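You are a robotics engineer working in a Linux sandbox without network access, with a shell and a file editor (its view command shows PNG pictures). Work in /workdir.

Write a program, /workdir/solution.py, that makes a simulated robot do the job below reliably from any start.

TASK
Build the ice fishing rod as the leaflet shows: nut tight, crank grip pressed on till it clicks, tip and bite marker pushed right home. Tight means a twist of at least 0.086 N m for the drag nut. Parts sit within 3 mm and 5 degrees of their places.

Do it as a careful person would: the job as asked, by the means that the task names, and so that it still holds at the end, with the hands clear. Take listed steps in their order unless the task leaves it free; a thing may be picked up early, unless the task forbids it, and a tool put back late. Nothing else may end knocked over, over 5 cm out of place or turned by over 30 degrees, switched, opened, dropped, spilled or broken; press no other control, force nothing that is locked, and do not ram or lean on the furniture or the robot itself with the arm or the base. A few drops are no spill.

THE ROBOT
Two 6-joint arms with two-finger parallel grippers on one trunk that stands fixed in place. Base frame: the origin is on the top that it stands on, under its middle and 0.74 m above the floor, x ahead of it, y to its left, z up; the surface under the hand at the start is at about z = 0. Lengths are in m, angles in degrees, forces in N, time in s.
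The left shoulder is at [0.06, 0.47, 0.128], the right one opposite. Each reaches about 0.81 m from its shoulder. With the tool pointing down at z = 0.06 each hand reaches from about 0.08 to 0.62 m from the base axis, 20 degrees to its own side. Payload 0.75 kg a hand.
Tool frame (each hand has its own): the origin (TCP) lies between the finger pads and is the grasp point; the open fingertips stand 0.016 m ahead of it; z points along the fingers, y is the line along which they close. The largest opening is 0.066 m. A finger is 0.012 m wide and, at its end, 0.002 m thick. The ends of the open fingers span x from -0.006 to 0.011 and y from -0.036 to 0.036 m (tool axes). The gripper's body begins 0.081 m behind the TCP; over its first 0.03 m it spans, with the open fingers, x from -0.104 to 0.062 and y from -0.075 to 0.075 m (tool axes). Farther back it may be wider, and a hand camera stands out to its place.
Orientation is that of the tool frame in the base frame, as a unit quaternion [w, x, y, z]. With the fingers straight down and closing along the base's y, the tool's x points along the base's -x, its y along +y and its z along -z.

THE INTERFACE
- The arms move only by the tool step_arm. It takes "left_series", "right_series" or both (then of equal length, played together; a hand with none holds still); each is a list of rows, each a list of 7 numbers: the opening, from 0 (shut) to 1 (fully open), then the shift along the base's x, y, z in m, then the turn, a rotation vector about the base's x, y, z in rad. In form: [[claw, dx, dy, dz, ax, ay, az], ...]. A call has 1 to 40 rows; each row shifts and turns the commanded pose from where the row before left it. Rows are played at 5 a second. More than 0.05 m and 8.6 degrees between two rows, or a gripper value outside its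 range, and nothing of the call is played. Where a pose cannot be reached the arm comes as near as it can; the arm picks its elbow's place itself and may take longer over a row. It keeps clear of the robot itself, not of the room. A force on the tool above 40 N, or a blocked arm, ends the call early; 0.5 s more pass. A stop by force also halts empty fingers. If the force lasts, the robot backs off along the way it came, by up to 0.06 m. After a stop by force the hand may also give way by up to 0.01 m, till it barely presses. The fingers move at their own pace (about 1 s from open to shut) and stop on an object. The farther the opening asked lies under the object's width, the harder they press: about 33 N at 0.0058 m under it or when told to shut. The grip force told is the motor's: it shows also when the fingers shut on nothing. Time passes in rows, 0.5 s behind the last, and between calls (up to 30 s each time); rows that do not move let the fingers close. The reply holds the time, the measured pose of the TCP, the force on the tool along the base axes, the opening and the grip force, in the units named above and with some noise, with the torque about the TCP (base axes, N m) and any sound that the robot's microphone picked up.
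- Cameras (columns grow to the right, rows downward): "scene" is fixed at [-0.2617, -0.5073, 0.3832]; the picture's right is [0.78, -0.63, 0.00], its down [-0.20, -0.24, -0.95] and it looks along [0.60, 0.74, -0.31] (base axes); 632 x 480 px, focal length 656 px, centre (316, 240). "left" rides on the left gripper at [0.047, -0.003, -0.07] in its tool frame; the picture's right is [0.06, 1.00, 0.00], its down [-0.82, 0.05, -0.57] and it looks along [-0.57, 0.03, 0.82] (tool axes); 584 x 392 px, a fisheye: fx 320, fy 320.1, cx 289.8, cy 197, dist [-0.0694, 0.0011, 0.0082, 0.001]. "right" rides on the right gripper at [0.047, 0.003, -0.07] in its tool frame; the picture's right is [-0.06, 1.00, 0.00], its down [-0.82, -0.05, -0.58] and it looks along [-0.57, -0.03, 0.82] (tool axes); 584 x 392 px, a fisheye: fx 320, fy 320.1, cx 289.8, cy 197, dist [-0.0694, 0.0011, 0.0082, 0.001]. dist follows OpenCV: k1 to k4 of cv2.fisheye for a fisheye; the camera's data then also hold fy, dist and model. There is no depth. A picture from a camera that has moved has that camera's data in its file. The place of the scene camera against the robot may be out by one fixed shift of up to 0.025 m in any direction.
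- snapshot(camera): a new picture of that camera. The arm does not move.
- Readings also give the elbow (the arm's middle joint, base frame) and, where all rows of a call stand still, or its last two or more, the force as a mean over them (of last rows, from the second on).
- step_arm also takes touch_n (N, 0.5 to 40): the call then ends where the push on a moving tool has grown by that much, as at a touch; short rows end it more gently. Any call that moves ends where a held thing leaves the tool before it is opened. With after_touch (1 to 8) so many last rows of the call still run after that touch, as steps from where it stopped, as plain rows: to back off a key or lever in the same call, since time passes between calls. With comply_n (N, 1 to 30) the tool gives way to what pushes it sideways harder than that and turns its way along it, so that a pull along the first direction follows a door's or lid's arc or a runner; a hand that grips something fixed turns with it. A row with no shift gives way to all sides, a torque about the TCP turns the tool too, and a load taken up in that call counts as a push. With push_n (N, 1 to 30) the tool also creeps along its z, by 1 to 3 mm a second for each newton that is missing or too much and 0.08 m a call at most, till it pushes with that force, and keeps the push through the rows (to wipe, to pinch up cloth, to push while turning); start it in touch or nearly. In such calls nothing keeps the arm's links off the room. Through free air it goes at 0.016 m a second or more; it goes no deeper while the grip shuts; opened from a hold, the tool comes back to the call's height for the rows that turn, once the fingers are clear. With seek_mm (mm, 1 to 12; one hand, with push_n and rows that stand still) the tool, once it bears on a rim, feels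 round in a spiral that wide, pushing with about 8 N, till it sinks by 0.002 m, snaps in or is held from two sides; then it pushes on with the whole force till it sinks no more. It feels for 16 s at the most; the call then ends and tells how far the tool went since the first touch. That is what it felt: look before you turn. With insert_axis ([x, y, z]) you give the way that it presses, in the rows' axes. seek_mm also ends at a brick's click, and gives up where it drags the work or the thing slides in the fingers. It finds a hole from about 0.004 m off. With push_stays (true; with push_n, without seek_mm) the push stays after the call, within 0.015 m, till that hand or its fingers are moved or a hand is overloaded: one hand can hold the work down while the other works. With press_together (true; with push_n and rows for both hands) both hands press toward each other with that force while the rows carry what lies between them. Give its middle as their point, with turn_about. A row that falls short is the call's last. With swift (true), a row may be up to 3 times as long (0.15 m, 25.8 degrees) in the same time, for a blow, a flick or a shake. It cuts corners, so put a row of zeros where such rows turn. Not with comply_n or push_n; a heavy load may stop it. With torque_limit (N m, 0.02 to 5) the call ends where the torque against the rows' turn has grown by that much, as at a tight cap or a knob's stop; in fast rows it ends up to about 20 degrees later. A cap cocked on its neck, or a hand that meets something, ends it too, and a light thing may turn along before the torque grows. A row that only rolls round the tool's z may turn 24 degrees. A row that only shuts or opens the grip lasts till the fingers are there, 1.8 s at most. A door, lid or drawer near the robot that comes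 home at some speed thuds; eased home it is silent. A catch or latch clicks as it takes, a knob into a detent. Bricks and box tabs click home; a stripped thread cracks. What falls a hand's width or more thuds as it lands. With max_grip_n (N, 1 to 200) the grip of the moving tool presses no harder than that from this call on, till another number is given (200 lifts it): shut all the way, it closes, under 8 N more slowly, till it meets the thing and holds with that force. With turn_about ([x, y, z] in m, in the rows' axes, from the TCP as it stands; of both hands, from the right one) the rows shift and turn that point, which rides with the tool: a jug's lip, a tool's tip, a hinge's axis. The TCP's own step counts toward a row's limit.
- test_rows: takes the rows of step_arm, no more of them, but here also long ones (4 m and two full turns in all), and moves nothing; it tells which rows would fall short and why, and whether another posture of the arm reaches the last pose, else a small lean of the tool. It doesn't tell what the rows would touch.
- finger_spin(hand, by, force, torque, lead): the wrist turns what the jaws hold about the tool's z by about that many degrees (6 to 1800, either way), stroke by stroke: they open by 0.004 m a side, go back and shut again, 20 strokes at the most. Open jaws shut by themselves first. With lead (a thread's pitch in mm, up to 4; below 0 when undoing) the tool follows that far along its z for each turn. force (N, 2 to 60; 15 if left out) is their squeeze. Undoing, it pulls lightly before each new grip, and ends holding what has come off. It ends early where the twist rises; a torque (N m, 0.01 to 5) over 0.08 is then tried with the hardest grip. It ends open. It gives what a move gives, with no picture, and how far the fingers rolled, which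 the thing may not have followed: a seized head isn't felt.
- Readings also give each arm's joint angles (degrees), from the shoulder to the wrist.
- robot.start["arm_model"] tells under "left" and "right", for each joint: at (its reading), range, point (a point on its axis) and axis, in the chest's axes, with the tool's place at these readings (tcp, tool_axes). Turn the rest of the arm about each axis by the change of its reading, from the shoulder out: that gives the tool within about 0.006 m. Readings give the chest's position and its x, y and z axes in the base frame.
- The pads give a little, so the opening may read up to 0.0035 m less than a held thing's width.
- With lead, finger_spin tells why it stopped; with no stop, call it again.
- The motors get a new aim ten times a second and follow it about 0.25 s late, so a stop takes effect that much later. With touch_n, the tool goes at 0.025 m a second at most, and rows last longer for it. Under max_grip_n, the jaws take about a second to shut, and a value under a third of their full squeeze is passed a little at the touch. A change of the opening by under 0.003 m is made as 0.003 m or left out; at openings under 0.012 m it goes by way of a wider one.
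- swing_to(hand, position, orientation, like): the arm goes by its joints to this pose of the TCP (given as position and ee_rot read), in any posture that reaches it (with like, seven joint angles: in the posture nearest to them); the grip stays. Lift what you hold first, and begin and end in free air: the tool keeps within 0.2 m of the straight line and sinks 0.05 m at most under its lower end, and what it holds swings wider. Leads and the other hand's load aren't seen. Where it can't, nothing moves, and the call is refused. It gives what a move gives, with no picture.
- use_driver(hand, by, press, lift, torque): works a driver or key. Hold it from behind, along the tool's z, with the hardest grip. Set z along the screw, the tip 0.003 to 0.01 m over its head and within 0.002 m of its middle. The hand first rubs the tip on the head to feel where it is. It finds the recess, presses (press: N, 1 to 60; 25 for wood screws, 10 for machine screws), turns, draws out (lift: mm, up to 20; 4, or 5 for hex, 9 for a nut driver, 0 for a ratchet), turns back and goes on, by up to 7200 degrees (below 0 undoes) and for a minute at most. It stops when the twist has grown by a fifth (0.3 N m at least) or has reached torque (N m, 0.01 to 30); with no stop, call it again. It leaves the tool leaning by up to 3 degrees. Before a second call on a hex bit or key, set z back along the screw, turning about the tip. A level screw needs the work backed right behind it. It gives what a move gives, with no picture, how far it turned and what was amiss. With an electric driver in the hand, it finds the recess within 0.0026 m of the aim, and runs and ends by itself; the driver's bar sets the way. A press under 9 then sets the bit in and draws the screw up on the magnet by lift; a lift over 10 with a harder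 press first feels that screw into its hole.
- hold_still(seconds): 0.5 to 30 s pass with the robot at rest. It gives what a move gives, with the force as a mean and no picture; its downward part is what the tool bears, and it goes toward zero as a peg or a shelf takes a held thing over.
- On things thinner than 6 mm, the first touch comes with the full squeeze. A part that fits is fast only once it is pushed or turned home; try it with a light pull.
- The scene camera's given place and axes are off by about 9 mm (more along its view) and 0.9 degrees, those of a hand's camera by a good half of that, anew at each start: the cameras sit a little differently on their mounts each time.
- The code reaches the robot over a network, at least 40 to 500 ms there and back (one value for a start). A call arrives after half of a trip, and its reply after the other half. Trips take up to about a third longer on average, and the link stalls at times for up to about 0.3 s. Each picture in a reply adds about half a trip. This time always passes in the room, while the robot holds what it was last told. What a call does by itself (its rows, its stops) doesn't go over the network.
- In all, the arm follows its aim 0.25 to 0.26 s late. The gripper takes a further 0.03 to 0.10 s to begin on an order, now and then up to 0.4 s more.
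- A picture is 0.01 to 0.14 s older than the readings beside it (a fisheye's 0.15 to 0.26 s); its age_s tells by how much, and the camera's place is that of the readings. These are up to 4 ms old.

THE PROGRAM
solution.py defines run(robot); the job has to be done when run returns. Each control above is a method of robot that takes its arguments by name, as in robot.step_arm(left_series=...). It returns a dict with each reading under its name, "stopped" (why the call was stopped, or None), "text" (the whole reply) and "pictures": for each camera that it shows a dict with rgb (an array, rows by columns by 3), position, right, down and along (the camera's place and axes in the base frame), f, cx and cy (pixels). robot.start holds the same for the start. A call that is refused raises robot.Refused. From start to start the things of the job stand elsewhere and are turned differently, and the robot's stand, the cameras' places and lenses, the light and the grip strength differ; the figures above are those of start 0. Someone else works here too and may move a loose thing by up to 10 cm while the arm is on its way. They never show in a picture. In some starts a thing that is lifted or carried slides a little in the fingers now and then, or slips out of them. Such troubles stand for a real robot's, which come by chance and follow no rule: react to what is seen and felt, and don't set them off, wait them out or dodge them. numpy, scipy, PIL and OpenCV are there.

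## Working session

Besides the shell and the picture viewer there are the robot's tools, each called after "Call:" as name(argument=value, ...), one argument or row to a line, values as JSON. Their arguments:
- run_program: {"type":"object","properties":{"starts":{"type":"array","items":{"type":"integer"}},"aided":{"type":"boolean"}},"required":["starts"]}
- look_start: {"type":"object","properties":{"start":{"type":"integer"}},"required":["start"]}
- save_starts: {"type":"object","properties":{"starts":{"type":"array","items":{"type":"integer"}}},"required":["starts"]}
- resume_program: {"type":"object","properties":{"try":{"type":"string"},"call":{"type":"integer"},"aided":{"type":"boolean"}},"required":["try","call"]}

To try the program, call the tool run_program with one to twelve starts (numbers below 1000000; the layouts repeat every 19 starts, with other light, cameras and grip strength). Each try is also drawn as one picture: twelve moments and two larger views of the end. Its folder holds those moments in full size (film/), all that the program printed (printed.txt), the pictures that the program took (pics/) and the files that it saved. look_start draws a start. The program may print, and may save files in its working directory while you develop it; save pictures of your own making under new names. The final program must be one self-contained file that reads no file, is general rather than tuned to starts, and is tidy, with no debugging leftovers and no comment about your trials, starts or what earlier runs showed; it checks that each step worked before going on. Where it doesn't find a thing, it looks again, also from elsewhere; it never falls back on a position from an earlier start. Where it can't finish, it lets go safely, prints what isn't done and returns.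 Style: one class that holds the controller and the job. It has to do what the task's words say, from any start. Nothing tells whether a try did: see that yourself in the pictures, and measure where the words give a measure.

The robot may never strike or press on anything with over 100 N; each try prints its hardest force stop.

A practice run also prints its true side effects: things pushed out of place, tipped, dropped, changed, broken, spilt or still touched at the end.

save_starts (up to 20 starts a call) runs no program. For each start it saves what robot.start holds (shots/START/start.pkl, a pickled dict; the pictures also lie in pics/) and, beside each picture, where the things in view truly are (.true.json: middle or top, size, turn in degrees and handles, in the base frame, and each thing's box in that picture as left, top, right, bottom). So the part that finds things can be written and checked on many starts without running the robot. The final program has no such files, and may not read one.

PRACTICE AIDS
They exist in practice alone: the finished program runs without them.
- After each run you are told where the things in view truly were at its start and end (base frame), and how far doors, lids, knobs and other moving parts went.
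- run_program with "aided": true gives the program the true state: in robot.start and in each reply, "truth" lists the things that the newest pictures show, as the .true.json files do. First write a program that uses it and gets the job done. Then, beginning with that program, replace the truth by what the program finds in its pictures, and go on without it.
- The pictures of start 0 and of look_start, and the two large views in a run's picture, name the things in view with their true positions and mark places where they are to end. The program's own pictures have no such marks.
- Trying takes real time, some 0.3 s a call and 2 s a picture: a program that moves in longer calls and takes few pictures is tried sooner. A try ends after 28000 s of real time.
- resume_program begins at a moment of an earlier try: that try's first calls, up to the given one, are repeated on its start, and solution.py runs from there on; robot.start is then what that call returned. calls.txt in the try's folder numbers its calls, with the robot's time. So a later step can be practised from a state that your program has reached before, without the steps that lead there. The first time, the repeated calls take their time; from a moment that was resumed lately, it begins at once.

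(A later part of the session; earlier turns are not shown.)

```bash
cd /workdir && sed -n 330,700p src/job.py
```

```text
    def slip_on(self, part):
        """Put a washer, the spool or the nut on the spindle."""
        if not self.mounted(part):
            arm = self.fetch(part, self.grasps, self.arms)
            self.travel(arm, self.before_mouth(arm, 0.02))
            self.loosen(self.handle, (2, 2, 0), (0, 0, 2))
            self.feed(arm, max(FINGER_END - part.frame[2, 3], 0) + 0.5 * MM)
            self.leave_on(arm)
            self.find(arm, self.handle)
            if not self.track(part):
                raise Mishap(f'the {part.title} is not seen on the spindle')
        if part is not self.parts['nut']:
            self.settle(part)

    def settle(self, part):
        """Nudge a part off the spindle's shoulder, where it hangs unless it is centred."""
        handle, arm = self.handle, self.view.arm
        for tries in range(6):
            aside, height = part.frame[:2, 3], part.frame[2, 3]
            if height < part.seat[2, 3] + 4 * MM and (height < SHOULDER - 6 * MM or np.linalg.norm(aside) < (0.55 + 0.1 * tries) * MM):
                return
            level = (0, 0, height if height > SHOULDER + 3 * MM else max(part.seat[2, 3], SHOULDER - 1.1 * MM))
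            tools = [handle.frame @ pointing(level, heading(aside) + side * 90 * DEG) for side in (-1, 1)]
            arm.grip = min(part.width + 6 * MM, OPENING)
            hold = inverse(handle.frame) @ self.easiest(arm, [tool @ offset(-PAD_MIDDLE, 0, -FINGER_END) for tool in tools], arm.grip, handle)[0]
            self.move(arm, offset(z=0.02) @ handle.frame @ hold, MM)
            self.find(arm, handle)
            self.move(arm, offset(z=4 * MM) @ handle.frame @ hold, 0.5 * MM)
            self.advance(arm, handle.frame @ hold, -UP)
            self.jaws(arm, 0, 6)
            self.let_go(arm, 6 * MM, 0.02)
            self.loosen(handle, (1, 1, 0), (0, 0, 1))
            self.find(arm, handle)
            if not self.sight_on_base(part):
                raise Mishap(f'the {part.title} is not seen on the spindle')
        raise Mishap(f'the {part.title} does not slide down the spindle')

    def hold_handle(self):
        """Take the cork in the left hand, leaning away from the spindle so that the right hand has room."""
        handle, arm = self.handle, self.left
        shape, best = hand_shape(44 * MM), None
        pieces = self.obstacles(arm, handle) + [(SWEEP, handle.frame)]
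        for turned in (0, np.pi):
            for lean in range(0, 50, 5):
                tool = handle.frame @ pointing((-128 * MM, 0, 13.6 * MM), turned, -lean * DEG * np.cos(turned))
                tool = tool @ offset(-PAD_MIDDLE, 0, -11 * MM)
                strain = self.ease(arm, tool, shape, pieces)
                if strain is not None and (best is None or strain + lean / 90 < best[0]):
                    best = strain + lean / 90, inverse(handle.frame) @ tool
        if best is None:
            raise Mishap('the handle cannot be held')
        arm.grip = 46 * MM
        self.travel(arm, offset(z=0.045) @ handle.frame @ best[1])
        self.find(arm, handle)
        self.move(arm, offset(z=0.02) @ handle.frame @ best[1], within=MM)
        self.move(arm, handle.frame @ best[1], within=0.7 * MM, step=0.006)
        self.jaws(arm, 0)
        if abs(arm.width - 26 * MM) > 4 * MM:
            raise Mishap('the fingers did not close on the cork')
        arm.holds = handle
        self.centre(arm)
        self.loosen(handle, (1.5, 1.5, 0.3), (0.3, 0.3, 2))

    def release_handle(self):
        self.let_go(self.left, 16 * MM, 0.04)
        self.set_down(self.handle, self.handle.frame, 3 * MM, 2 * DEG)

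    def round_nut(self, height=0.0):
        """The right hand's pose at the beginning of a stroke, with the fingertips just over the spool's pin."""
        joints = backward(self.right.shoulder, pointing(carry(self.handle.frame, (0, 0, 34.5 * MM + FINGER_END + height)), 0))
        return forward(self.right.shoulder, np.r_[joints[:5], -STROKE / 2])

    def twist(self, arm):
        """The torque against a tightening turn, as a mean of some readings."""
        readings = [self.reply[arm.name + '_torque'][2]]
        for _ in range(2):
            self.read(self.robot.hold_still(seconds=0.5))
            readings.append(self.reply[arm.name + '_torque'][2])
        return np.mean(readings)

    def tighten_nut(self):
        """Screw the nut down stroke by stroke with the right wrist, while the left hand holds the handle."""
        nut, handle, arm = self.parts['nut'], self.handle, self.right
        self.hold_handle()
        arm.grip = 40 * MM
        self.travel(arm, self.round_nut(0.05))
        self.find(arm, handle)
        self.move(arm, self.round_nut(0.016), MM)
        running, tight = [], False
        for _ in range(14):
            self.look(arm)
            self.track(handle)
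            self.track(nut)
            if np.any(np.abs(difference(self.round_nut(), arm.frame, np.zeros(3))[:3]) > np.array([1.5, 1.5, 2.5]) * MM):
                self.move(arm, self.round_nut(), 0.8 * MM, step=0.006)
                self.centre(arm)
            self.jaws(arm, 0)
            if abs(arm.width - nut.width + MM) > 3 * MM:
                raise Mishap('the fingers did not close on the nut')
            if self.roll(arm, STROKE / 2 - 25 * DEG, torque_limit=0.1):
                running.append(self.twist(arm))
            else:
                for _ in range(8):
                    self.roll(arm, arm.joints[5] + 4 * DEG)
                    twist = self.twist(arm)
                    print('    twist', round(twist, 3), np.round(running, 3), arm.joints[5] / DEG)
                    tight = twist > np.median(running or [0.03]) + 0.15
                    if tight:
                        break
            self.jaws(arm, 31 * MM)
            self.loosen(handle, (1, 1, 0.5), (0.4, 0.4, 1))
            self.loosen(nut, (0, 0, 1), (0, 0, 0))
            if tight:
                break
            self.roll(arm, -STROKE / 2)
        self.let_go(arm, 8 * MM, 0.03)
        self.release_handle()
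        self.find(arm, handle)
        self.loosen(nut, (0, 0, 1), (0, 0, 0))
        if not (tight and self.track(nut) and nut.frame[2, 3] < NUT_HOME + 2.5 * MM):
            raise Mishap('the drag nut is not down and tight')

    # ------------------------------------------------------------ the crank

    def find_pin(self, arm):
        """Look straight down on the spool and turn its frame's x toward the pin."""
        spool, handle = self.parts['spool'], self.handle
        arm.grip = OPENING
        for tool in self.view_poses(arm, handle.frame[:3, 3]):
            self.travel(arm, tool)
            self.find(arm, handle)
            if self.track(spool):
                angle, clear = pin_bearing(self.view, self.where(spool), self.pieces(spool))
                if clear > 0.15:
                    spool.frame = spool.frame @ pose(rot_z(angle))
                    return
        raise Mishap("the spool's pin is not seen")

    def crank_grasp(self, frame):
        """The tool pose that takes the lying crank grip aslant from its closed end, so that it can be stood up."""
        crank = self.parts['crank']
        return pointing(carry(frame, crank.grip_spot), yaw_of(crank, frame), 47 * DEG) @ offset(-4.5 * MM, 0, -13 * MM)

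    def lay_out_crank(self, target):
        """Lay the crank grip down where, and turned so that, a hand can take it aslant and bring it to the target."""
        crank, shape, places = self.parts['crank'], hand_shape(27 * MM), []
        for arm in self.arms:
            frame = resting(crank, np.zeros(3), 0)
            fitting = self.plan_spin(arm, inverse(self.crank_grasp(frame)) @ frame, target, crank.width + 6 * MM)
            pieces = self.obstacles(arm, crank)
            for spot, gap in self.free_spots(arm, crank) if fitting else ():
                for yaw in SPINS[::2]:
                    frame = resting(crank, spot, yaw)
                    strain = self.ease(arm, self.crank_grasp(frame), shape, pieces)
                    if strain is not None:
                        places.append((fitting[0] + strain - gap / 0.06, frame))
        places = [frame for _, frame in sorted(places, key=lambda entry: entry[0])]

        def cost_of(arm, hold, count=12):
            pieces = self.obstacles(arm, crank)
            for rank, place in enumerate(places[:count]):
                strain = self.ease(arm, place @ inverse(hold), shape, pieces)
                if strain is not None:
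                    yield strain + 0.1 * rank, place

        def suits(arm, hold):
            return min((cost for cost, _ in cost_of(arm, hold)), default=None)

        arm = self.pick(crank, lambda: self.plan_grasp(crank, self.arms, self.grasps(crank), suits))
        options = list(cost_of(arm, crank.frame, 100))
        if not options:
            raise Mishap('the crank grip cannot be laid out as it is held')
        self.put_down(arm, min(options, key=lambda entry: entry[0])[1])

    def fit_crank(self, crank):
        """Stand the crank grip on the spool's pin and press it down till it clicks."""
        if not self.mounted(crank):
            if crank.carrier is None:
                self.find_pin(self.right)
            if crank.carrier is None or crank.frame[2, 2] > -0.35:
                self.lay_out_crank(self.place_of(crank))
            arm = self.fetch(crank, lambda part: [(0, self.crank_grasp(part.frame))], self.arms)
            self.travel(arm, self.before_mouth(arm, 0.02))
            self.loosen(self.handle, (2, 2, 0), (0, 0, 2))
            self.clicked = False
            self.feed(arm, 1.5 * MM)
            self.leave_on(arm)
            self.find(arm, self.handle)
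            if not self.track(crank):
                raise Mishap('the crank grip is not seen on its pin')
        if not self.clicked:
            self.press_down(self.view.arm, crank)

    def press_down(self, arm, crank):
        """Press on the crank grip's top with shut fingers, harder and harder, till it clicks."""
        top = carry(self.where(crank), (0, 0, CRANK_LENGTH))
        tools = [pointing(top, yaw) @ offset(-PAD_MIDDLE, 0, -FINGER_END) for yaw in SPINS]
        hold = inverse(self.where(crank)) @ self.easiest(arm, tools, 20 * MM, crank)[0]
        arm.grip = 20 * MM
        self.travel(arm, offset(z=0.015) @ self.where(crank) @ hold)
        self.find(arm, self.handle)
        if not self.track(crank):
            raise Mishap('the crank grip is not seen on its pin')
        self.jaws(arm, 0)
        self.move(arm, offset(z=2.5 * MM) @ self.where(crank) @ hold, 0.6 * MM)
        self.advance(arm, offset(z=-2 * MM) @ self.where(crank) @ hold, -UP, 1.5 * MM)
        touch = arm.told
        for force in range(20, 70, 7):
            if self.clicked or self.reply[arm.name + '_force'][2] > 30 or not self.command(self.pushing(arm, touch, -force * UP)):
                break
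            print('   press', force, self.reply[arm.name + '_force'], (inverse(self.where(crank) @ hold) @ arm.frame)[:3, 3] / MM, self.clicked)
        self.centre(arm)
        self.move(arm, offset(z=0.02) @ arm.frame, free=False)
        if not self.clicked:
            raise Mishap('the crank grip has not clicked')

    # ------------------------------------------------------------ the tip and the marker

    def sight_tip(self):
        """Look at the tip's thin end from both sides with the right hand."""
        tip, arm = self.parts['tip'], self.right
        self.loosen(tip, (0, 0, 0), (0.5, 0.5, 0.5))
        for side in (-1, 1):
            end = self.where(tip) @ offset(z=TIP_LENGTH)
            above = pointing(end[:3, 3], heading(end[:3, 2])) @ offset(-0.055, side * 0.025, -0.04)
            (self.move if side > 0 else self.travel)(arm, above)
            self.look(arm)
            if not self.track(tip):
                raise Mishap('the tip is not where it was')

    def squeeze(self, force):
        """Push with that force with the right hand, and against it with the left one."""
        self.command({**self.pushing(self.right, self.right.told, force), **self.pushing(self.left, self.left.told, -force)})

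    def push_home(self, part):
        """Push the part in the right hand against the handle in the left one. Return how far it is from its seat."""
        way, seat = -self.place_of(part)[:3, 2], inverse(self.left.frame) @ self.place_of(part)
        left = np.inf
        for force in (6, 11, 16, 16, 16, 16, 16, 16):
            self.squeeze(force * way)
            before, left = left, (inverse(self.left.frame @ seat) @ self.where(part))[2, 3]
            print('   push', force, round(left / MM, 1), self.reply['right_force'], self.reply['left_force'])
            if left < -4 * MM or force > 15 and before - left < 0.4 * MM:
                break
        self.squeeze(0 * way)
        self.handle.frame = self.left.frame @ seat @ inverse(self.place_of(part)) @ self.handle.frame
        return left

    def push_on(self, part):
        """Push the tip into the socket, or the marker onto the tip, while the left hand holds the handle."""
        arm = self.right
        if self.mounted(part):
            self.hold_handle()
            self.regrip(arm, part)
        else:
            self.fetch(part, self.grasps, [arm])
            self.travel(arm, self.raised(arm, self.before_mouth(arm, 0.045)))
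            self.hold_handle()
            self.start_on(arm, part)
        for _ in range(3):
            if abs(self.push_home(part)) < 4 * MM:
                break
            self.back_out(arm)
            self.start_on(arm, part)
        self.leave_on(arm)
        self.look(arm)
        home = self.track(part.base) and self.sight_on_base(part) and abs((inverse(part.seat) @ part.frame)[2, 3]) < 2 * MM
        self.release_handle()
        if not home:
            raise Mishap(f'the {part.title} is not home')

    def start_on(self, arm, part):
        """Bring the held tip or marker to its mouth, and in as far as it goes freely."""
        if part.base is not self.handle:
            self.sight_tip()
        self.travel(arm, self.before_mouth(arm, 0.013))
        self.feed(arm)

    def regrip(self, arm, part):
        """Take hold of the tip or the marker where it sits on the rod."""
        arm.grip = part.width + 14 * MM
        for height in (0.03, 0.012, 0):
            frame = self.where(part)
            tool = pointing(carry(frame, part.grip_spot), heading(frame[:3, 2])) @ offset(-part.grip_aside, 0, -part.grip_depth - height)
            (self.travel if height > 0.02 else self.move)(arm, tool)
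            self.move(arm, tool, 0.7 * MM)
            self.look(arm)
            self.track(part.base)
            self.track(part)
        self.grip(arm, part)

    # ------------------------------------------------------------ the job

    def fit_nut(self, nut):
        self.slip_on(nut)
        self.tighten_nut()

    def recover(self):
        """After a mishap, take note of what has left the fingers, free the handle and rise."""
        self.read(self.robot.hold_still(seconds=1.0))
        for arm in (self.right, self.left):
            part = arm.holds
            if part is not None and part.carrier is None:
                self.release_handle()
            elif part is not None and not self.has(arm, part):
                self.set_down(part, self.where(part), 0.03, 1.0)
                arm.holds = None
            if arm.holds is None and not arm.grip:
                self.jaws(arm, arm.width + 10 * MM)
            self.move(arm, self.raised(arm, arm.frame), step=0.01, free=False)
        for arm in self.arms:
            if arm.holds:
                arm.holds.hitches += 1
                if arm.holds.hitches > 1:
                    self.put_aside(arm)
        if self.handle.carrier is None and self.handle.frame is not None:
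            arm = min(self.arms, key=lambda arm: (arm.holds is None, arm.parked))
            self.travel(arm, self.view_poses(arm, self.handle.frame[:3, 3], 0.115)[0])
            self.loosen(self.handle, (5, 5, 0), (0, 0, 5))
            self.find(arm, self.handle)

    def attempt(self, step, *arguments):
        """Try a step till it works. Tell whether it did."""
        for tries in range(ATTEMPTS):
            try:
                if tries:
                    self.recover()
                step(*arguments)
                return True
            except (Mishap, self.robot.Refused) as mishap:
                print('trouble:', mishap)
        return False

    def take_step(self, step, part):
        """Take one step, with the handle in a good place and nothing else in the hands."""
        if not any(arm.holds is part for arm in self.arms):
            self.lay_out_handle(self.handle)
        step(part)

    def clear_hands(self):
        for arm in self.arms:
            if arm.holds:
                self.put_aside(arm)
            self.park(arm)

    def build(self):
        """Take the leaflet's steps in their order, then clear the hands and tell what is left undone."""
        steps = {'handle': self.lay_out_handle, 'cork': self.slip_on, 'spool': self.slip_on, 'brass': self.slip_on,
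                 'nut': self.fit_nut, 'crank': self.fit_crank, 'tip': self.push_on, 'marker': self.push_on}
        undone = list(steps)
        self.attempt(self.survey, list(self.parts.values()))
        while undone and self.attempt(self.take_step, steps[undone[0]], self.parts[undone[0]]):
            undone.pop(0)
        if undone:
            self.attempt(self.recover)
        self.attempt(self.clear_hands)
        print('Not done: ' + ', '.join(self.parts[name].title for name in undone) if undone else 'The rod is built.')


def run(robot):
    RodBuilder(robot).build()
```

```bash
cd /workdir && cat src/parts.py && cat src/wrap.py exp/all.py lg.sh sm.sh mk.sh
```

```text
# ---------------------------------------------------------------- the parts

LYING = pose(rot_y(90 * DEG))
ROD_AXIS = offset(z=13.6 * MM) @ LYING
SHOULDER, SPINDLE_TOP, SOCKET_MOUTH = 25.5 * MM, 40.5 * MM, 84.3 * MM
PIN_RADIUS, PIN_TOP, SPOOL_TOP = 22.6 * MM, 24 * MM, 13 * MM
CRANK_LENGTH, TIP_LENGTH = 25 * MM, 200 * MM
JOINTS = {  # the part that takes it, the frame of the mouth on that part, how deep it goes, how much is left to a push
    'cork': ('handle', offset(z=SPINDLE_TOP), 32.5 * MM, 10 * MM),
    'spool': ('handle', offset(z=SPINDLE_TOP), 29.5 * MM, 4 * MM),
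    'brass': ('handle', offset(z=SPINDLE_TOP), 16.1 * MM, 2 * MM),
    'nut': ('handle', offset(z=SPINDLE_TOP), 7.5 * MM, 2 * MM),
    'crank': ('spool', offset(x=PIN_RADIUS, z=PIN_TOP), 10 * MM, 4.5 * MM),
    'tip': ('handle', offset(x=SOCKET_MOUTH) @ ROD_AXIS, 31 * MM, 20 * MM),
    'marker': ('tip', offset(z=TIP_LENGTH), 18 * MM, 11 * MM)}
REACHES = (10, 7, 5, 3, 2, 2)
SPINS = np.arange(0, 360, 15) * DEG
POST, FOOT = lathe(None, [(0, 60), (400, 60)], sides=12), lathe(None, [(0, 112), (60, 112)], sides=16)
BOARD, TIP_REST = block(None, (-115, -30, 0), (85, 30, 8)), block(None, (-7, -62, 0), (183, 18, 8))
SURVEY_POSES = [  # x, y, yaw and lean of a hand: together they show all of the table that the arms reach
    (0.17, 0.22, 180, -12), (0.27, 0.26, 180, 0), (0.33, 0.26, 180, 8), (0.12, 0.05, 180, -24), (0.17, -0.14, 180, -12),
    (0.3, -0.14, 180, 4), (0.34, -0.14, 135, -12), (0.3, -0.22, 90, -24), (0.12, -0.2, 180, -24), (0.3, -0.38, 90, -24),
    (0.34, -0.38, 180, -24), (0.34, 0.46, 180, -24), (0.34, 0.38, 225, -12), (0.3, 0.3, 270, -24), (0.3, 0.05, 180, -12)]


def make_part(title, solids, middle, colour, area, levels, lying=False, width=0.0, grip=(0, 0, 0, 0), tilt=1, least=0.6):
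    """A part: its shape, and for finding it its main colour, that colour's area and its middle's heights at rest."""
    return Record(title=title, solids=solids, middle=np.array(middle) * MM, colour=colour, area=area * MM * MM,
                  levels=np.array(levels) * MM, lying=lying, width=width * MM, skin=skin(solids),
                  grip_spot=np.array([0, 0, grip[0]]) * MM, grip_depth=grip[1] * MM, grip_aside=grip[2] * MM,
                  grip_above=grip[3] * MM, tilt=tilt, least=least, laid_out=2 if colour in ('black', 'white') else 1,
                  frame=None, carrier=None, home=None, touched=False, merit=0.0, missed=[], hitches=0)


def make_parts():
    """All parts, each with z along its own axis and the origin at the end that goes on first."""
    def face(colour, height, radius):
        return lathe(colour, [(height - 0.05, radius), (height + 0.05, radius)], sides=24)

    handle = [lathe('green', [(0, 35), (6, 35), (7.1, 33.9)], sides=48),
              block('green', (31.1, -10.6, -0.5), (52.3, 10.6, 24.7), 2.2),
              block('green', (-50.2, -11.9, -0.5), (-32.2, 11.9, 25.5), 2.2),
              lathe('green', [(50, 9.55), (83.7, 9.55), (84.3, 9)], ROD_AXIS),
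              lathe('cork', [(-150.3, 11.4), (-144.7, 13.6), (-100, 14.1), (-49.7, 12.3)], ROD_AXIS),
              lathe(None, [(7, 4), (25.5, 4), (39, 3.2), (40.5, 2)], sides=12)]
    spool = [lathe('red', [(11.8, 29.3), (13, 29.3)], sides=48), lathe('red', [(0, 29.3), (1.3, 29.3)], sides=48),
             lathe('line', [(1.3, 27.3), (11.8, 27.3)]), face('hole', 13, 4.27)]
    nut = [lathe('black', [(4, 12.55), (12.7, 12.55), (14, 11.2)]), lathe(None, [(0, 7), (4, 7)], sides=12),
           face('brass', 14, 5.45)]
    tip = [lathe('black', [(0, 2.4), (1.3, 3.95), (30.5, 3.95)]), lathe('black', [(30.2, 6.8), (55.2, 6.8), (60, 3.4)]),
           lathe('yellow', [(59.5, 2.26), (199, 1.8), (200.5, 1)], sides=16)]
    marker = [lathe('orange', [(0, 5.45), (24.1, 5.45), (27, 3)]), lathe(None, [(27, 1.3), (51, 1.3)], sides=8),
              lathe('red', [(50.9, 1.9), (52.4, 3.4), (56.2, 3.4), (57.7, 1.9)], sides=16)]
    crank = [lathe('white', [(0, 6.02), (22.1, 6.5), (25, 5.25)]), face('end', 25, 5.25)]
    cork = [lathe('cork', [(0, 15.95), (3, 15.95)]), face('hole', 3, 4.7)]
    brass = [lathe('brass', [(0, 10.8), (2, 10.8)]), face('hole', 2, 4.85)]
    parts = {
        'handle': make_part('handle', handle, (8, 0, 12), 'green', 5200, [12], False, 23.8, (0, 16, 3, 16), 0.3),
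        'cork': make_part('cork washer', cork, (0, 0, 1.5), 'cork', 760, [19.5, 9.5, 1.5], False, 32, (1.5, 12.5, 3, 8), 1.5, 0.72),
        'spool': make_part('spool', spool, (0, 0, 11), 'red', 2700, [11], False, 58, (4, 16, 3, 13), 0.3),
        'brass': make_part('brass washer', brass, (0, 0, 1), 'brass', 320, [19, 9, 1], False, 22, (1, 13, 3, 8), 1.5),
        'nut': make_part('drag nut', nut, (0, 0, 10), 'black', 520, [10, 18], False, 25, (8, 16, 0, 10), 1),
        'crank': make_part('crank grip', crank, (0, 0, 12.5), 'white', 300, [6.5, 14.5], True, 13, (14, 12.8, 3, 12), 5, 0.45),
        'tip': make_part('tip', tip, (0, 0, 45), 'yellow', 620, [20, 6], True, 14, (44, 11, 3, 14), 0.5),
        'marker': make_part('bite marker', marker, (0, 0, 13), 'orange', 290, [20, 5.5], True, 11, (17, 12, 3, 12), 2)}
    for name, (base, mouth, depth, spare) in JOINTS.items():
        vars(parts[name]).update(base=parts[base], mouth=mouth, depth=depth, spare=spare, seat=mouth @ offset(z=-depth))
    return parts


def resting(part, spot, yaw):
    """The frame of a part that rests level with its middle at that spot."""
    rotation = rot_z(yaw) @ (LYING[:3, :3] if part.lying else np.eye(3))
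    return pose(rotation, spot - rotation @ part.middle)


def yaw_of(part, frame):
    return heading(frame[:3, 2 if part.lying else 0])


def colour_map(view, colour):
    """How much each pixel looks like that colour, from 0 to 1; white counts where it outshines its surroundings."""
    if colour not in view.maps:
        tone = tones(view.rgb)
        view.maps[colour] = np.exp(-0.25 * unlike(colour, tone) ** 2)
        if colour == 'white':
            light = cv2.GaussianBlur(tone[..., 0] + 2 * tone[..., 2], (0, 0), 1)
            stride = int(np.clip(2 / view.pose[2, 3], 4, 22))
            around = cv2.resize(percentile_filter(light[::stride, ::stride], 70, 13), light.shape[::-1])
            view.maps[colour] = np.clip((light - around) / 0.2, 0, 1) * (unlike(colour, tone) < 2)
    return view.maps[colour].astype(np.float32)


def slide(view, part, frame, span, others=()):
    """Move a frame across the line of sight to where its outline fits the picture's borders best."""
    marks = outline(view, part.solids, frame, others, 120)
    if len(marks.points) < 10:
        return frame
    steps = np.linspace(-span, span, 31)
    shifts = np.stack(np.meshgrid(steps, steps), -1).reshape(-1, 2)
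    pixels, gap = marks.pixels[:, None] + shifts, max(2, span / 20) * marks.normals[:, None]
    inner, outer = sample(view.rgb, pixels - gap), sample(view.rgb, pixels + gap)
    clear, _ = clearness(marks, inner, outer, (outer - inner) / 6)
    total = np.mean(clear * sample(view.free, pixels), 0) - 0.1 * np.linalg.norm(shifts, axis=1) / span
    middle = carry(frame, marks.points).mean(0)
    ray = to_rays(view, to_pixels(view, middle) + shifts[np.argmax(total)])
    return offset(*(view.pose[:3, 3] + ray * np.linalg.norm(middle - view.pose[:3, 3]) - middle)) @ frame


def blob_guesses(view, part):
    """Frames in which the part might rest, from patches of its colour that have about its size."""
    mask = ((colour_map(view, part.colour) > 0.45) * view.free).astype(np.uint8)
    count, labels, stats, _ = cv2.connectedComponentsWithStats(cv2.morphologyEx(mask, cv2.MORPH_CLOSE, np.ones((3, 3))))
    eye, found = view.pose[:3, 3], []
    for label in np.flatnonzero(stats[1:, cv2.CC_STAT_AREA] > 25) + 1:
        spots = to_level(view, np.argwhere(labels == label)[:, ::-1], part.levels[0])
        centre = spots.mean(0)
        distance = np.linalg.norm(centre - eye)
        size = len(spots) * (distance / view.focal[0]) ** 2 * np.sqrt(distance / abs(eye[2] - centre[2])) / part.area
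        if not (0.25 < size < 2.5 and distance < min(0.55, 1.8 * eye[2])):
            continue
        way = np.append(np.linalg.eigh(np.cov(spots[:, :2].T))[1][:, 1], 0)
        if part.colour == 'yellow':
            guesses = [resting(part, centre + side * way * shift, heading(side * way)) for side in (1, -1)
                       for along in [(spots - centre) @ way * side] for shift in (along.min() - 0.015, along.max() - 0.155)]
        else:
            sides = (1, -1) if part.lying or part.colour == 'green' else (1,)
            guesses = [resting(part, centre, heading(side * way)) for side in sides]
        found.append((abs(np.log(size)), guesses))
    return [guess for _, guesses in sorted(found, key=lambda entry: entry[0])[:6] for guess in guesses]


def fit_near(view, part, expected, spread, span, others, pivot=None):
    """The best fit from several first guesses round the expected frame; a held part may have swung on its pivot."""
    def rating(found):
        drift = difference(found.frame, expected, part.middle)
        return found.score - 0.08 * np.log1p(drift @ firmness @ drift / 4)

    slid, firmness = slide(view, part, expected, span, others), np.linalg.inv(spread)
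    fits = [fit(view, part, guess, expected, firmness, others, reaches)
            for guess, reaches in ((slid, REACHES), (slid, REACHES[3:]), (expected, REACHES[2:]))]
    if max(found.score for found in fits) < 0.75:
        swings = [np.zeros(3)] if pivot is None else [pivot * angle * DEG for angle in (0, -24, -10, 10, 24)]
        for swung in swings:
            guess = change(expected, np.r_[0, 0, 0, swung], carry(expected, part.grip_spot))
            guess = slide(view, part, guess, span + 25, others)
            fits += [fit(view, part, guess, expected, firmness / 10, others, reaches) for reaches in ((14, *REACHES), REACHES[2:])]
    return max(fits, key=rating)


def fit_resting(view, part, guess, span, others=()):
    """Fit a part that lies about level, starting near the guess."""
    frame = slide(view, part, guess, span, others)
    prior = resting(part, carry(frame, part.middle), yaw_of(part, frame))
    firmness = firm(0.015, 2 * DEG, 15 * DEG, rise=0.006)
    found = max((fit(view, part, prior, prior, firmness, others, reaches) for reaches in (REACHES, REACHES[3:])),
                key=lambda found: found.score)
    height = carry(found.frame, part.middle)[2]
    distance = np.linalg.norm(found.frame[:3, 3] - view.pose[:3, 3])
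    if np.abs(height - part.levels).min() > 0.012 + 0.05 * distance:
        found.score = 0.0
    found.merit = merit(view, part, found) if found.score else 0.0
    return found


def merit(view, part, found):
    """How surely a fit is that part, with nothing else to go by: all its colours seen, bordered and filled."""
    marks, shares = found.marks, []
    for colour in {piece.colour for piece in part.solids} & set(PALETTE):
        own = marks.inside == colour
        if own.sum() < 3:
            return 0.0
        shares.append(found.support[own].mean() * min(1.0, 0.35 + own.sum() / np.sum(marks.wanted == colour)))
    own = marks.inside == part.colour
    fill = 2 * sample(colour_map(view, part.colour), (marks.pixels[own] - 2 * marks.normals[own])[None]).mean()
    if part.colour == 'white':
        fill = (outshines(view, found.frame) - 0.03) / 0.08 * (found.seen > 0.8)
    return np.sqrt(min(shares) * np.mean(shares)) * np.clip(fill, 0, 1)


def lightness(view, points):
    return tones(sample(view.rgb, to_pixels(view, np.asarray(points))[None])[0])[:, 0]


def outshines(view, crank):
    """By how much the lying crank grip is brighter than what lies beside it and beyond its ends, at the least."""
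    middle, along = carry(crank, (0, 0, CRANK_LENGTH / 2)), crank[:3, 2]
    across, spread = unit(np.cross(along, middle - view.pose[:3, 3])), np.linspace(-1, 1, 9)[:, None] * MM
    own = np.percentile(lightness(view, np.vstack([middle + 9 * spread * along + k * MM * across for k in (-3, 0, 3)])), 70)
    sides = [middle + 10 * spread * along + side * 9 * MM * across for side in (-1, 1)]
    sides += [middle + 4 * spread * across + side * 17.5 * MM * along for side in (-1, 1)]
    return own - max(lightness(view, points).mean() for points in sides)


def wrong_way_round(view, crank):
    """Whether the crank grip shows its hole at the end taken to be closed, or none at the end taken to be open."""
    eye = carry(inverse(crank), view.pose[:3, 3])
    end = UP * CRANK_LENGTH * (eye[2] > 0)
    sight = unit(eye - end)
    across = unit(np.cross(sight, UP))
    spots = np.array([end + MM * (a * across + b * np.cross(across, sight)) for a in (-0.6, 0, 0.6) for b in np.arange(-1.5, 1.6, 0.25)])
    left, middle, right = (np.mean([lightness(view, carry(crank, spots + k * MM * across)) for k in shifts], 0)
                           for shifts in ((-3.8, -3.2), (-0.8, 0, 0.8), (3.2, 3.8)))
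    dark, distance = (np.minimum(left, right) - middle).max(), np.linalg.norm(eye - end)
    return sight[2] > 0.15 and distance < 0.22 and dark > 0.22 or sight[2] < -0.3 and distance < 0.15 and dark < 0.15


def pin_bearing(view, spool, others):
    """The angle about the spool's axis at which its pin stands out against its face, and how clearly."""
    angles = np.arange(0, 360, 0.5) * DEG
    across = np.array([-1.2, 0, 1.2, -3.4, -2.8, 2.8, 3.4]) * MM
    stick = np.array([(PIN_RADIUS, y, z) for y in across for z in np.linspace(SPOOL_TOP + 3 * MM, PIN_TOP - 0.5 * MM, 6)])
    pixels = to_pixels(view, carry(spool, np.array([stick @ rot_z(angle).T for angle in angles])))
    eye, rays = view.pose[:3, 3], to_rays(view, pixels.reshape(-1, 2))
    face = lathe(None, [(12.9, 28.3), (13, 28.3)])
    valid = (first_hit(eye, rays, [(face, spool)] + others)[0] == 0).reshape(pixels.shape[:2]) * sample(view.free, pixels)
    tone = tones(sample(view.rgb, pixels)).reshape(len(angles), len(across), -1, 3)
    valid = valid.reshape(tone.shape[:3])
    beside = np.sum(tone[:, 3:] * valid[:, 3:, :, None], (1, 2)) / (valid[:, 3:].sum((1, 2))[:, None] + 1e-6)
    odd = np.linalg.norm((tone - beside[:, None, None]) * (0.6, 1, 0.5), axis=-1) * valid
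    score = odd[:, :3].sum((1, 2)) / 18 - odd[:, 3:].sum((1, 2)) / (valid[:, 3:].sum((1, 2)) + 1e-6)
    score *= valid[:, 3:].mean((1, 2)) > 0.4
    apart = wrap(angles - angles[np.argmax(score)])
    peak = np.maximum(score - 0.5 * score.max(), 0) * (np.abs(apart) < 8 * DEG)
    return angles[np.argmax(score)] + peak @ apart / (peak.sum() + 1e-9), score.max() - score[np.abs(apart) > 15 * DEG].max()


# ======== dev wrapper
import pickle, os, sys, time, traceback
_log=open('log.txt','w'); _print=print
def print(*a,**k):
    k.pop('file',None); _print(*a,file=_log,**k); _log.flush()
    if a and str(a[0]).startswith(('trouble','Not done','The rod')): _print(*[str(x)[:90] for x in a])
np.set_printoptions(suppress=True, linewidth=220, precision=1)
TRUTH={'handle':'rod handle','cork':'cork washer','spool':'red line spool','brass':'brass washer','nut':'drag nut','crank':'crank grip','tip':'yellow rod tip','marker':'bite marker'}
def truth_frame(name,t):
    c=np.array(t['centre']); R=rot_z(t['yaw']*DEG); z0=t['foot_top_z'][0]
    if name=='handle': return pose(R,(c+R@[0.033,0,0])*[1,1,0])
    if name=='tip': return pose(R@rot_y(np.pi/2),c-R@[0.1,0,0])
    if name=='marker': return pose(R@rot_y(np.pi/2),c-R@[0.029,0,0])
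    if name=='crank': R=R@rot_y(-t['tilt']*DEG); return pose(R,c-R@[0,0,0.0125])
    return pose(R,[c[0],c[1],z0])
class Spy:
    def __init__(s, robot): s.r=robot; s.start=robot.start; s.Refused=robot.Refused; s.n=0; s.truth={}; s.pic=None; s.npic=0
    def __getattr__(s, name):
        f=getattr(s.r,name)
        def g(**k):
            s.n+=1; r=f(**k)
            t=r.get('truth') or []
            if isinstance(t,dict): t=t.get('things',[])
            if name=='snapshot': s.pic=list(r['pictures'].values())[0]; s.npic+=1; s.truth={}
            for x in t: s.truth[x['name']]=x
            extra=[l for l in r['text'].split('\n') if l.strip() and not l.startswith(('t:','left_','right_','chest','left joints','right joints'))]
            if name!='snapshot' and (extra or r['stopped']): print(f'  [{s.n}] {name} !!',r['stopped'],extra)
            return r
        return g
_fit=fit; LAST=[]
def fit(*a,**k):
    r=_fit(*a,**k); LAST.append(r); return r
class Dev(RodBuilder):
    def key(s,part): return [k for k,p in s.parts.items() if p is part][0]
    def note(s,kind,part,ok):
        k=s.key(part); r=max(LAST,key=lambda r:getattr(r,'merit',r.score)) if LAST else None
        t=s.robot.truth.get(TRUTH[k]); e=''
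        if t is not None and s.known(part):
            d=difference(s.where(part),truth_frame(k,t),part.middle); e=f'err {d[:3]/MM}'+(f' yaw {d[5]/DEG:.1f}' if k in('handle','tip','marker') else '')
        if r is not None and hasattr(r,'marks'): s.marks.append((k,r.marks.pixels,r.support))
        if ok or kind!='search' and r is not None and getattr(r,'seen',0)>0.1:
            h=f' in hand {carry(part.frame,part.grip_spot)/MM} axis {part.frame[:3,2]/DEG}' if any(part.carrier is a for a in s.arms) else f' on handle {part.frame[:3,3]/MM} axis {part.frame[:3,2]/DEG}' if part.carrier is not None else ''
            if t is not None and part.carrier is s.handle: h+=f' TRUE z {t["foot_top_z"]} tilt {t["tilt"]}'
            print(f'  [{s.robot.n}] p{s.robot.npic} {kind} {k} {"ok" if ok else "FAIL"} {getattr(r,"merit",r.score):.2f}/{getattr(r,"seen",0):.2f} s{getattr(r,"surprise",0):.0f} {e}{h}')
    def flush(s):
        if getattr(s,'shot',None): s.shot['marks']=s.marks; pickle.dump(s.shot,open('p%03d.pkl'%s.shot['n'],'wb'))
        s.shot=None; s.marks=[]
    def look(s,arm):
        s.flush(); v=super().look(arm)
        s.shot=dict(n=s.robot.npic,call=s.robot.n,pic=s.robot.pic,arm=arm.name,tool=arm.frame,mount=arm.mount,width=arm.width,truth=dict(s.robot.truth),told=arm.told,
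                    frames={k:s.where(p) for k,p in s.parts.items() if s.known(p)},holds=arm.holds and s.key(arm.holds)); return v
    def track(s,part,*a,**k): LAST.clear(); ok=super().track(part,*a,**k); s.note('track',part,ok); return ok
    def search(s,part,*a,**k): LAST.clear(); ok=super().search(part,*a,**k); s.note('search',part,ok); return ok
    def jaws(s,arm,*a,**k): super().jaws(arm,*a,**k); print(f'  [{s.robot.n}] jaws {arm.name} {arm.grip/MM:.0f} -> {arm.width/MM:.1f} force {s.reply[arm.name+"_gripper_force"]}')
    def grip(s,arm,part,*a,**k):
        print('    before grip',s.key(part),carry(inverse(arm.frame)@s.where(part),part.grip_spot)/MM); return super().grip(arm,part,*a,**k)
    def command(s,aims,**o):
        before={a.name:a.told for a in s.arms}; r=super().command(aims,**o)
        for a in s.arms:
            if a.name in aims:
                with open('moves.pkl','ab') as f: pickle.dump(dict(n=s.robot.n,arm=a.name,before=before[a.name],told=a.told,lead=a.lead,play=np.c_[0*a.drag,a.drag],ok=r,rows=len(aims[a.name]),grip=a.grip,w=np.r_[s.reply[a.name+'_force'],s.reply[a.name+'_torque']],holds=a.holds is not None),f)
        return r
    def take_step(s,step,part):
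        super().take_step(step,part); s.tell(s.key(part)); s.checkpoint(s.key(part))
    def recover(s):
        s.checkpoint(f'r{s.robot.n}'); print(traceback.format_exc() if 0 else '',end=''); super().recover()
    def tell(s,*names):
        for k in names:
            t=s.robot.truth.get(TRUTH[k]); print('    TRUE',k,t and (t['centre'],t['foot_top_z'],'yaw',t['yaw'],'tilt',t['tilt']))
    def checkpoint(s,tag):
        s.flush(); d={k:v for k,v in vars(s).items() if k not in('robot','view','reply')}
        pickle.dump(d,open(f'state_{tag}.pkl','wb')); print(f'== checkpoint {tag} call {s.robot.n} t {s.reply["t"]} zero L {s.errors[:6]/DEG} R {s.errors[12:18]/DEG}')
    @classmethod
    def resume(cls,robot,folder,tag):
        s=cls.__new__(cls); vars(s).update(pickle.load(open(f'/workdir/runs/{folder}/state_{tag}.pkl','rb'))); s.robot=Spy(robot); s.view=None; s.clicked=False
        fresh=make_parts()
        for k,p in s.parts.items():
            for a,v in vars(fresh[k]).items():
                if a=='base': p.base=s.parts[JOINTS[k][0]]
                elif a not in('frame','carrier','home','touched') or not hasattr(p,a): setattr(p,a,v)
        s.read(s.robot.hold_still(seconds=0.5)); return s
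def guarded(s,f):
    try: f(s)
    except Exception as e: print(traceback.format_exc()); _print('EXC',repr(e)[:200])
    s.flush(); print('calls',s.robot.n,'pictures',s.robot.npic,'t',s.reply['t'],'cpu',round(time.process_time()))
def run(robot): guarded(Dev(Spy(robot)),lambda s:s.build())
#!/bin/bash
# lg.sh RUN [from-checkpoint] [n lines]
f=runs/$1/log.txt
if [ -n "$2" ]; then sed -n "/== checkpoint $2 /,\$p" $f; else cat $f; fi | sed -e "s/ None \[.stops so far[^]]*\]//" | grep -v '!!$' | sed -e 's/; the commanded pose is now the measured one//g' -e 's/ zero L.*//' -e 's/  */ /g' | cut -c1-${4:-170} | head -${3:-60}
#!/bin/bash
# sm.sh RUNNO : checkpoints per start
for d in runs/$1_start*; do echo -n "${d##*start}: "; grep -h checkpoint $d/log.txt | awk '{ if ($3 ~ /^r[0-9]/) printf "%s ", $3; else printf "%s:%s ", $3,$5}'; tail -1 $d/log.txt; done
#!/bin/bash
# mk.sh [experiment file]: builds solution.py
cd /workdir
cat src/geo.py src/eng.py src/pal.py src/fit.py src/fing.py src/kin.py src/parts.py src/ctl.py src/job.py > solution.py
if [ -n "$1" ]; then cat src/wrap.py "$1" >> solution.py; fi
python -m py_compile solution.py && wc -l solution.py
```

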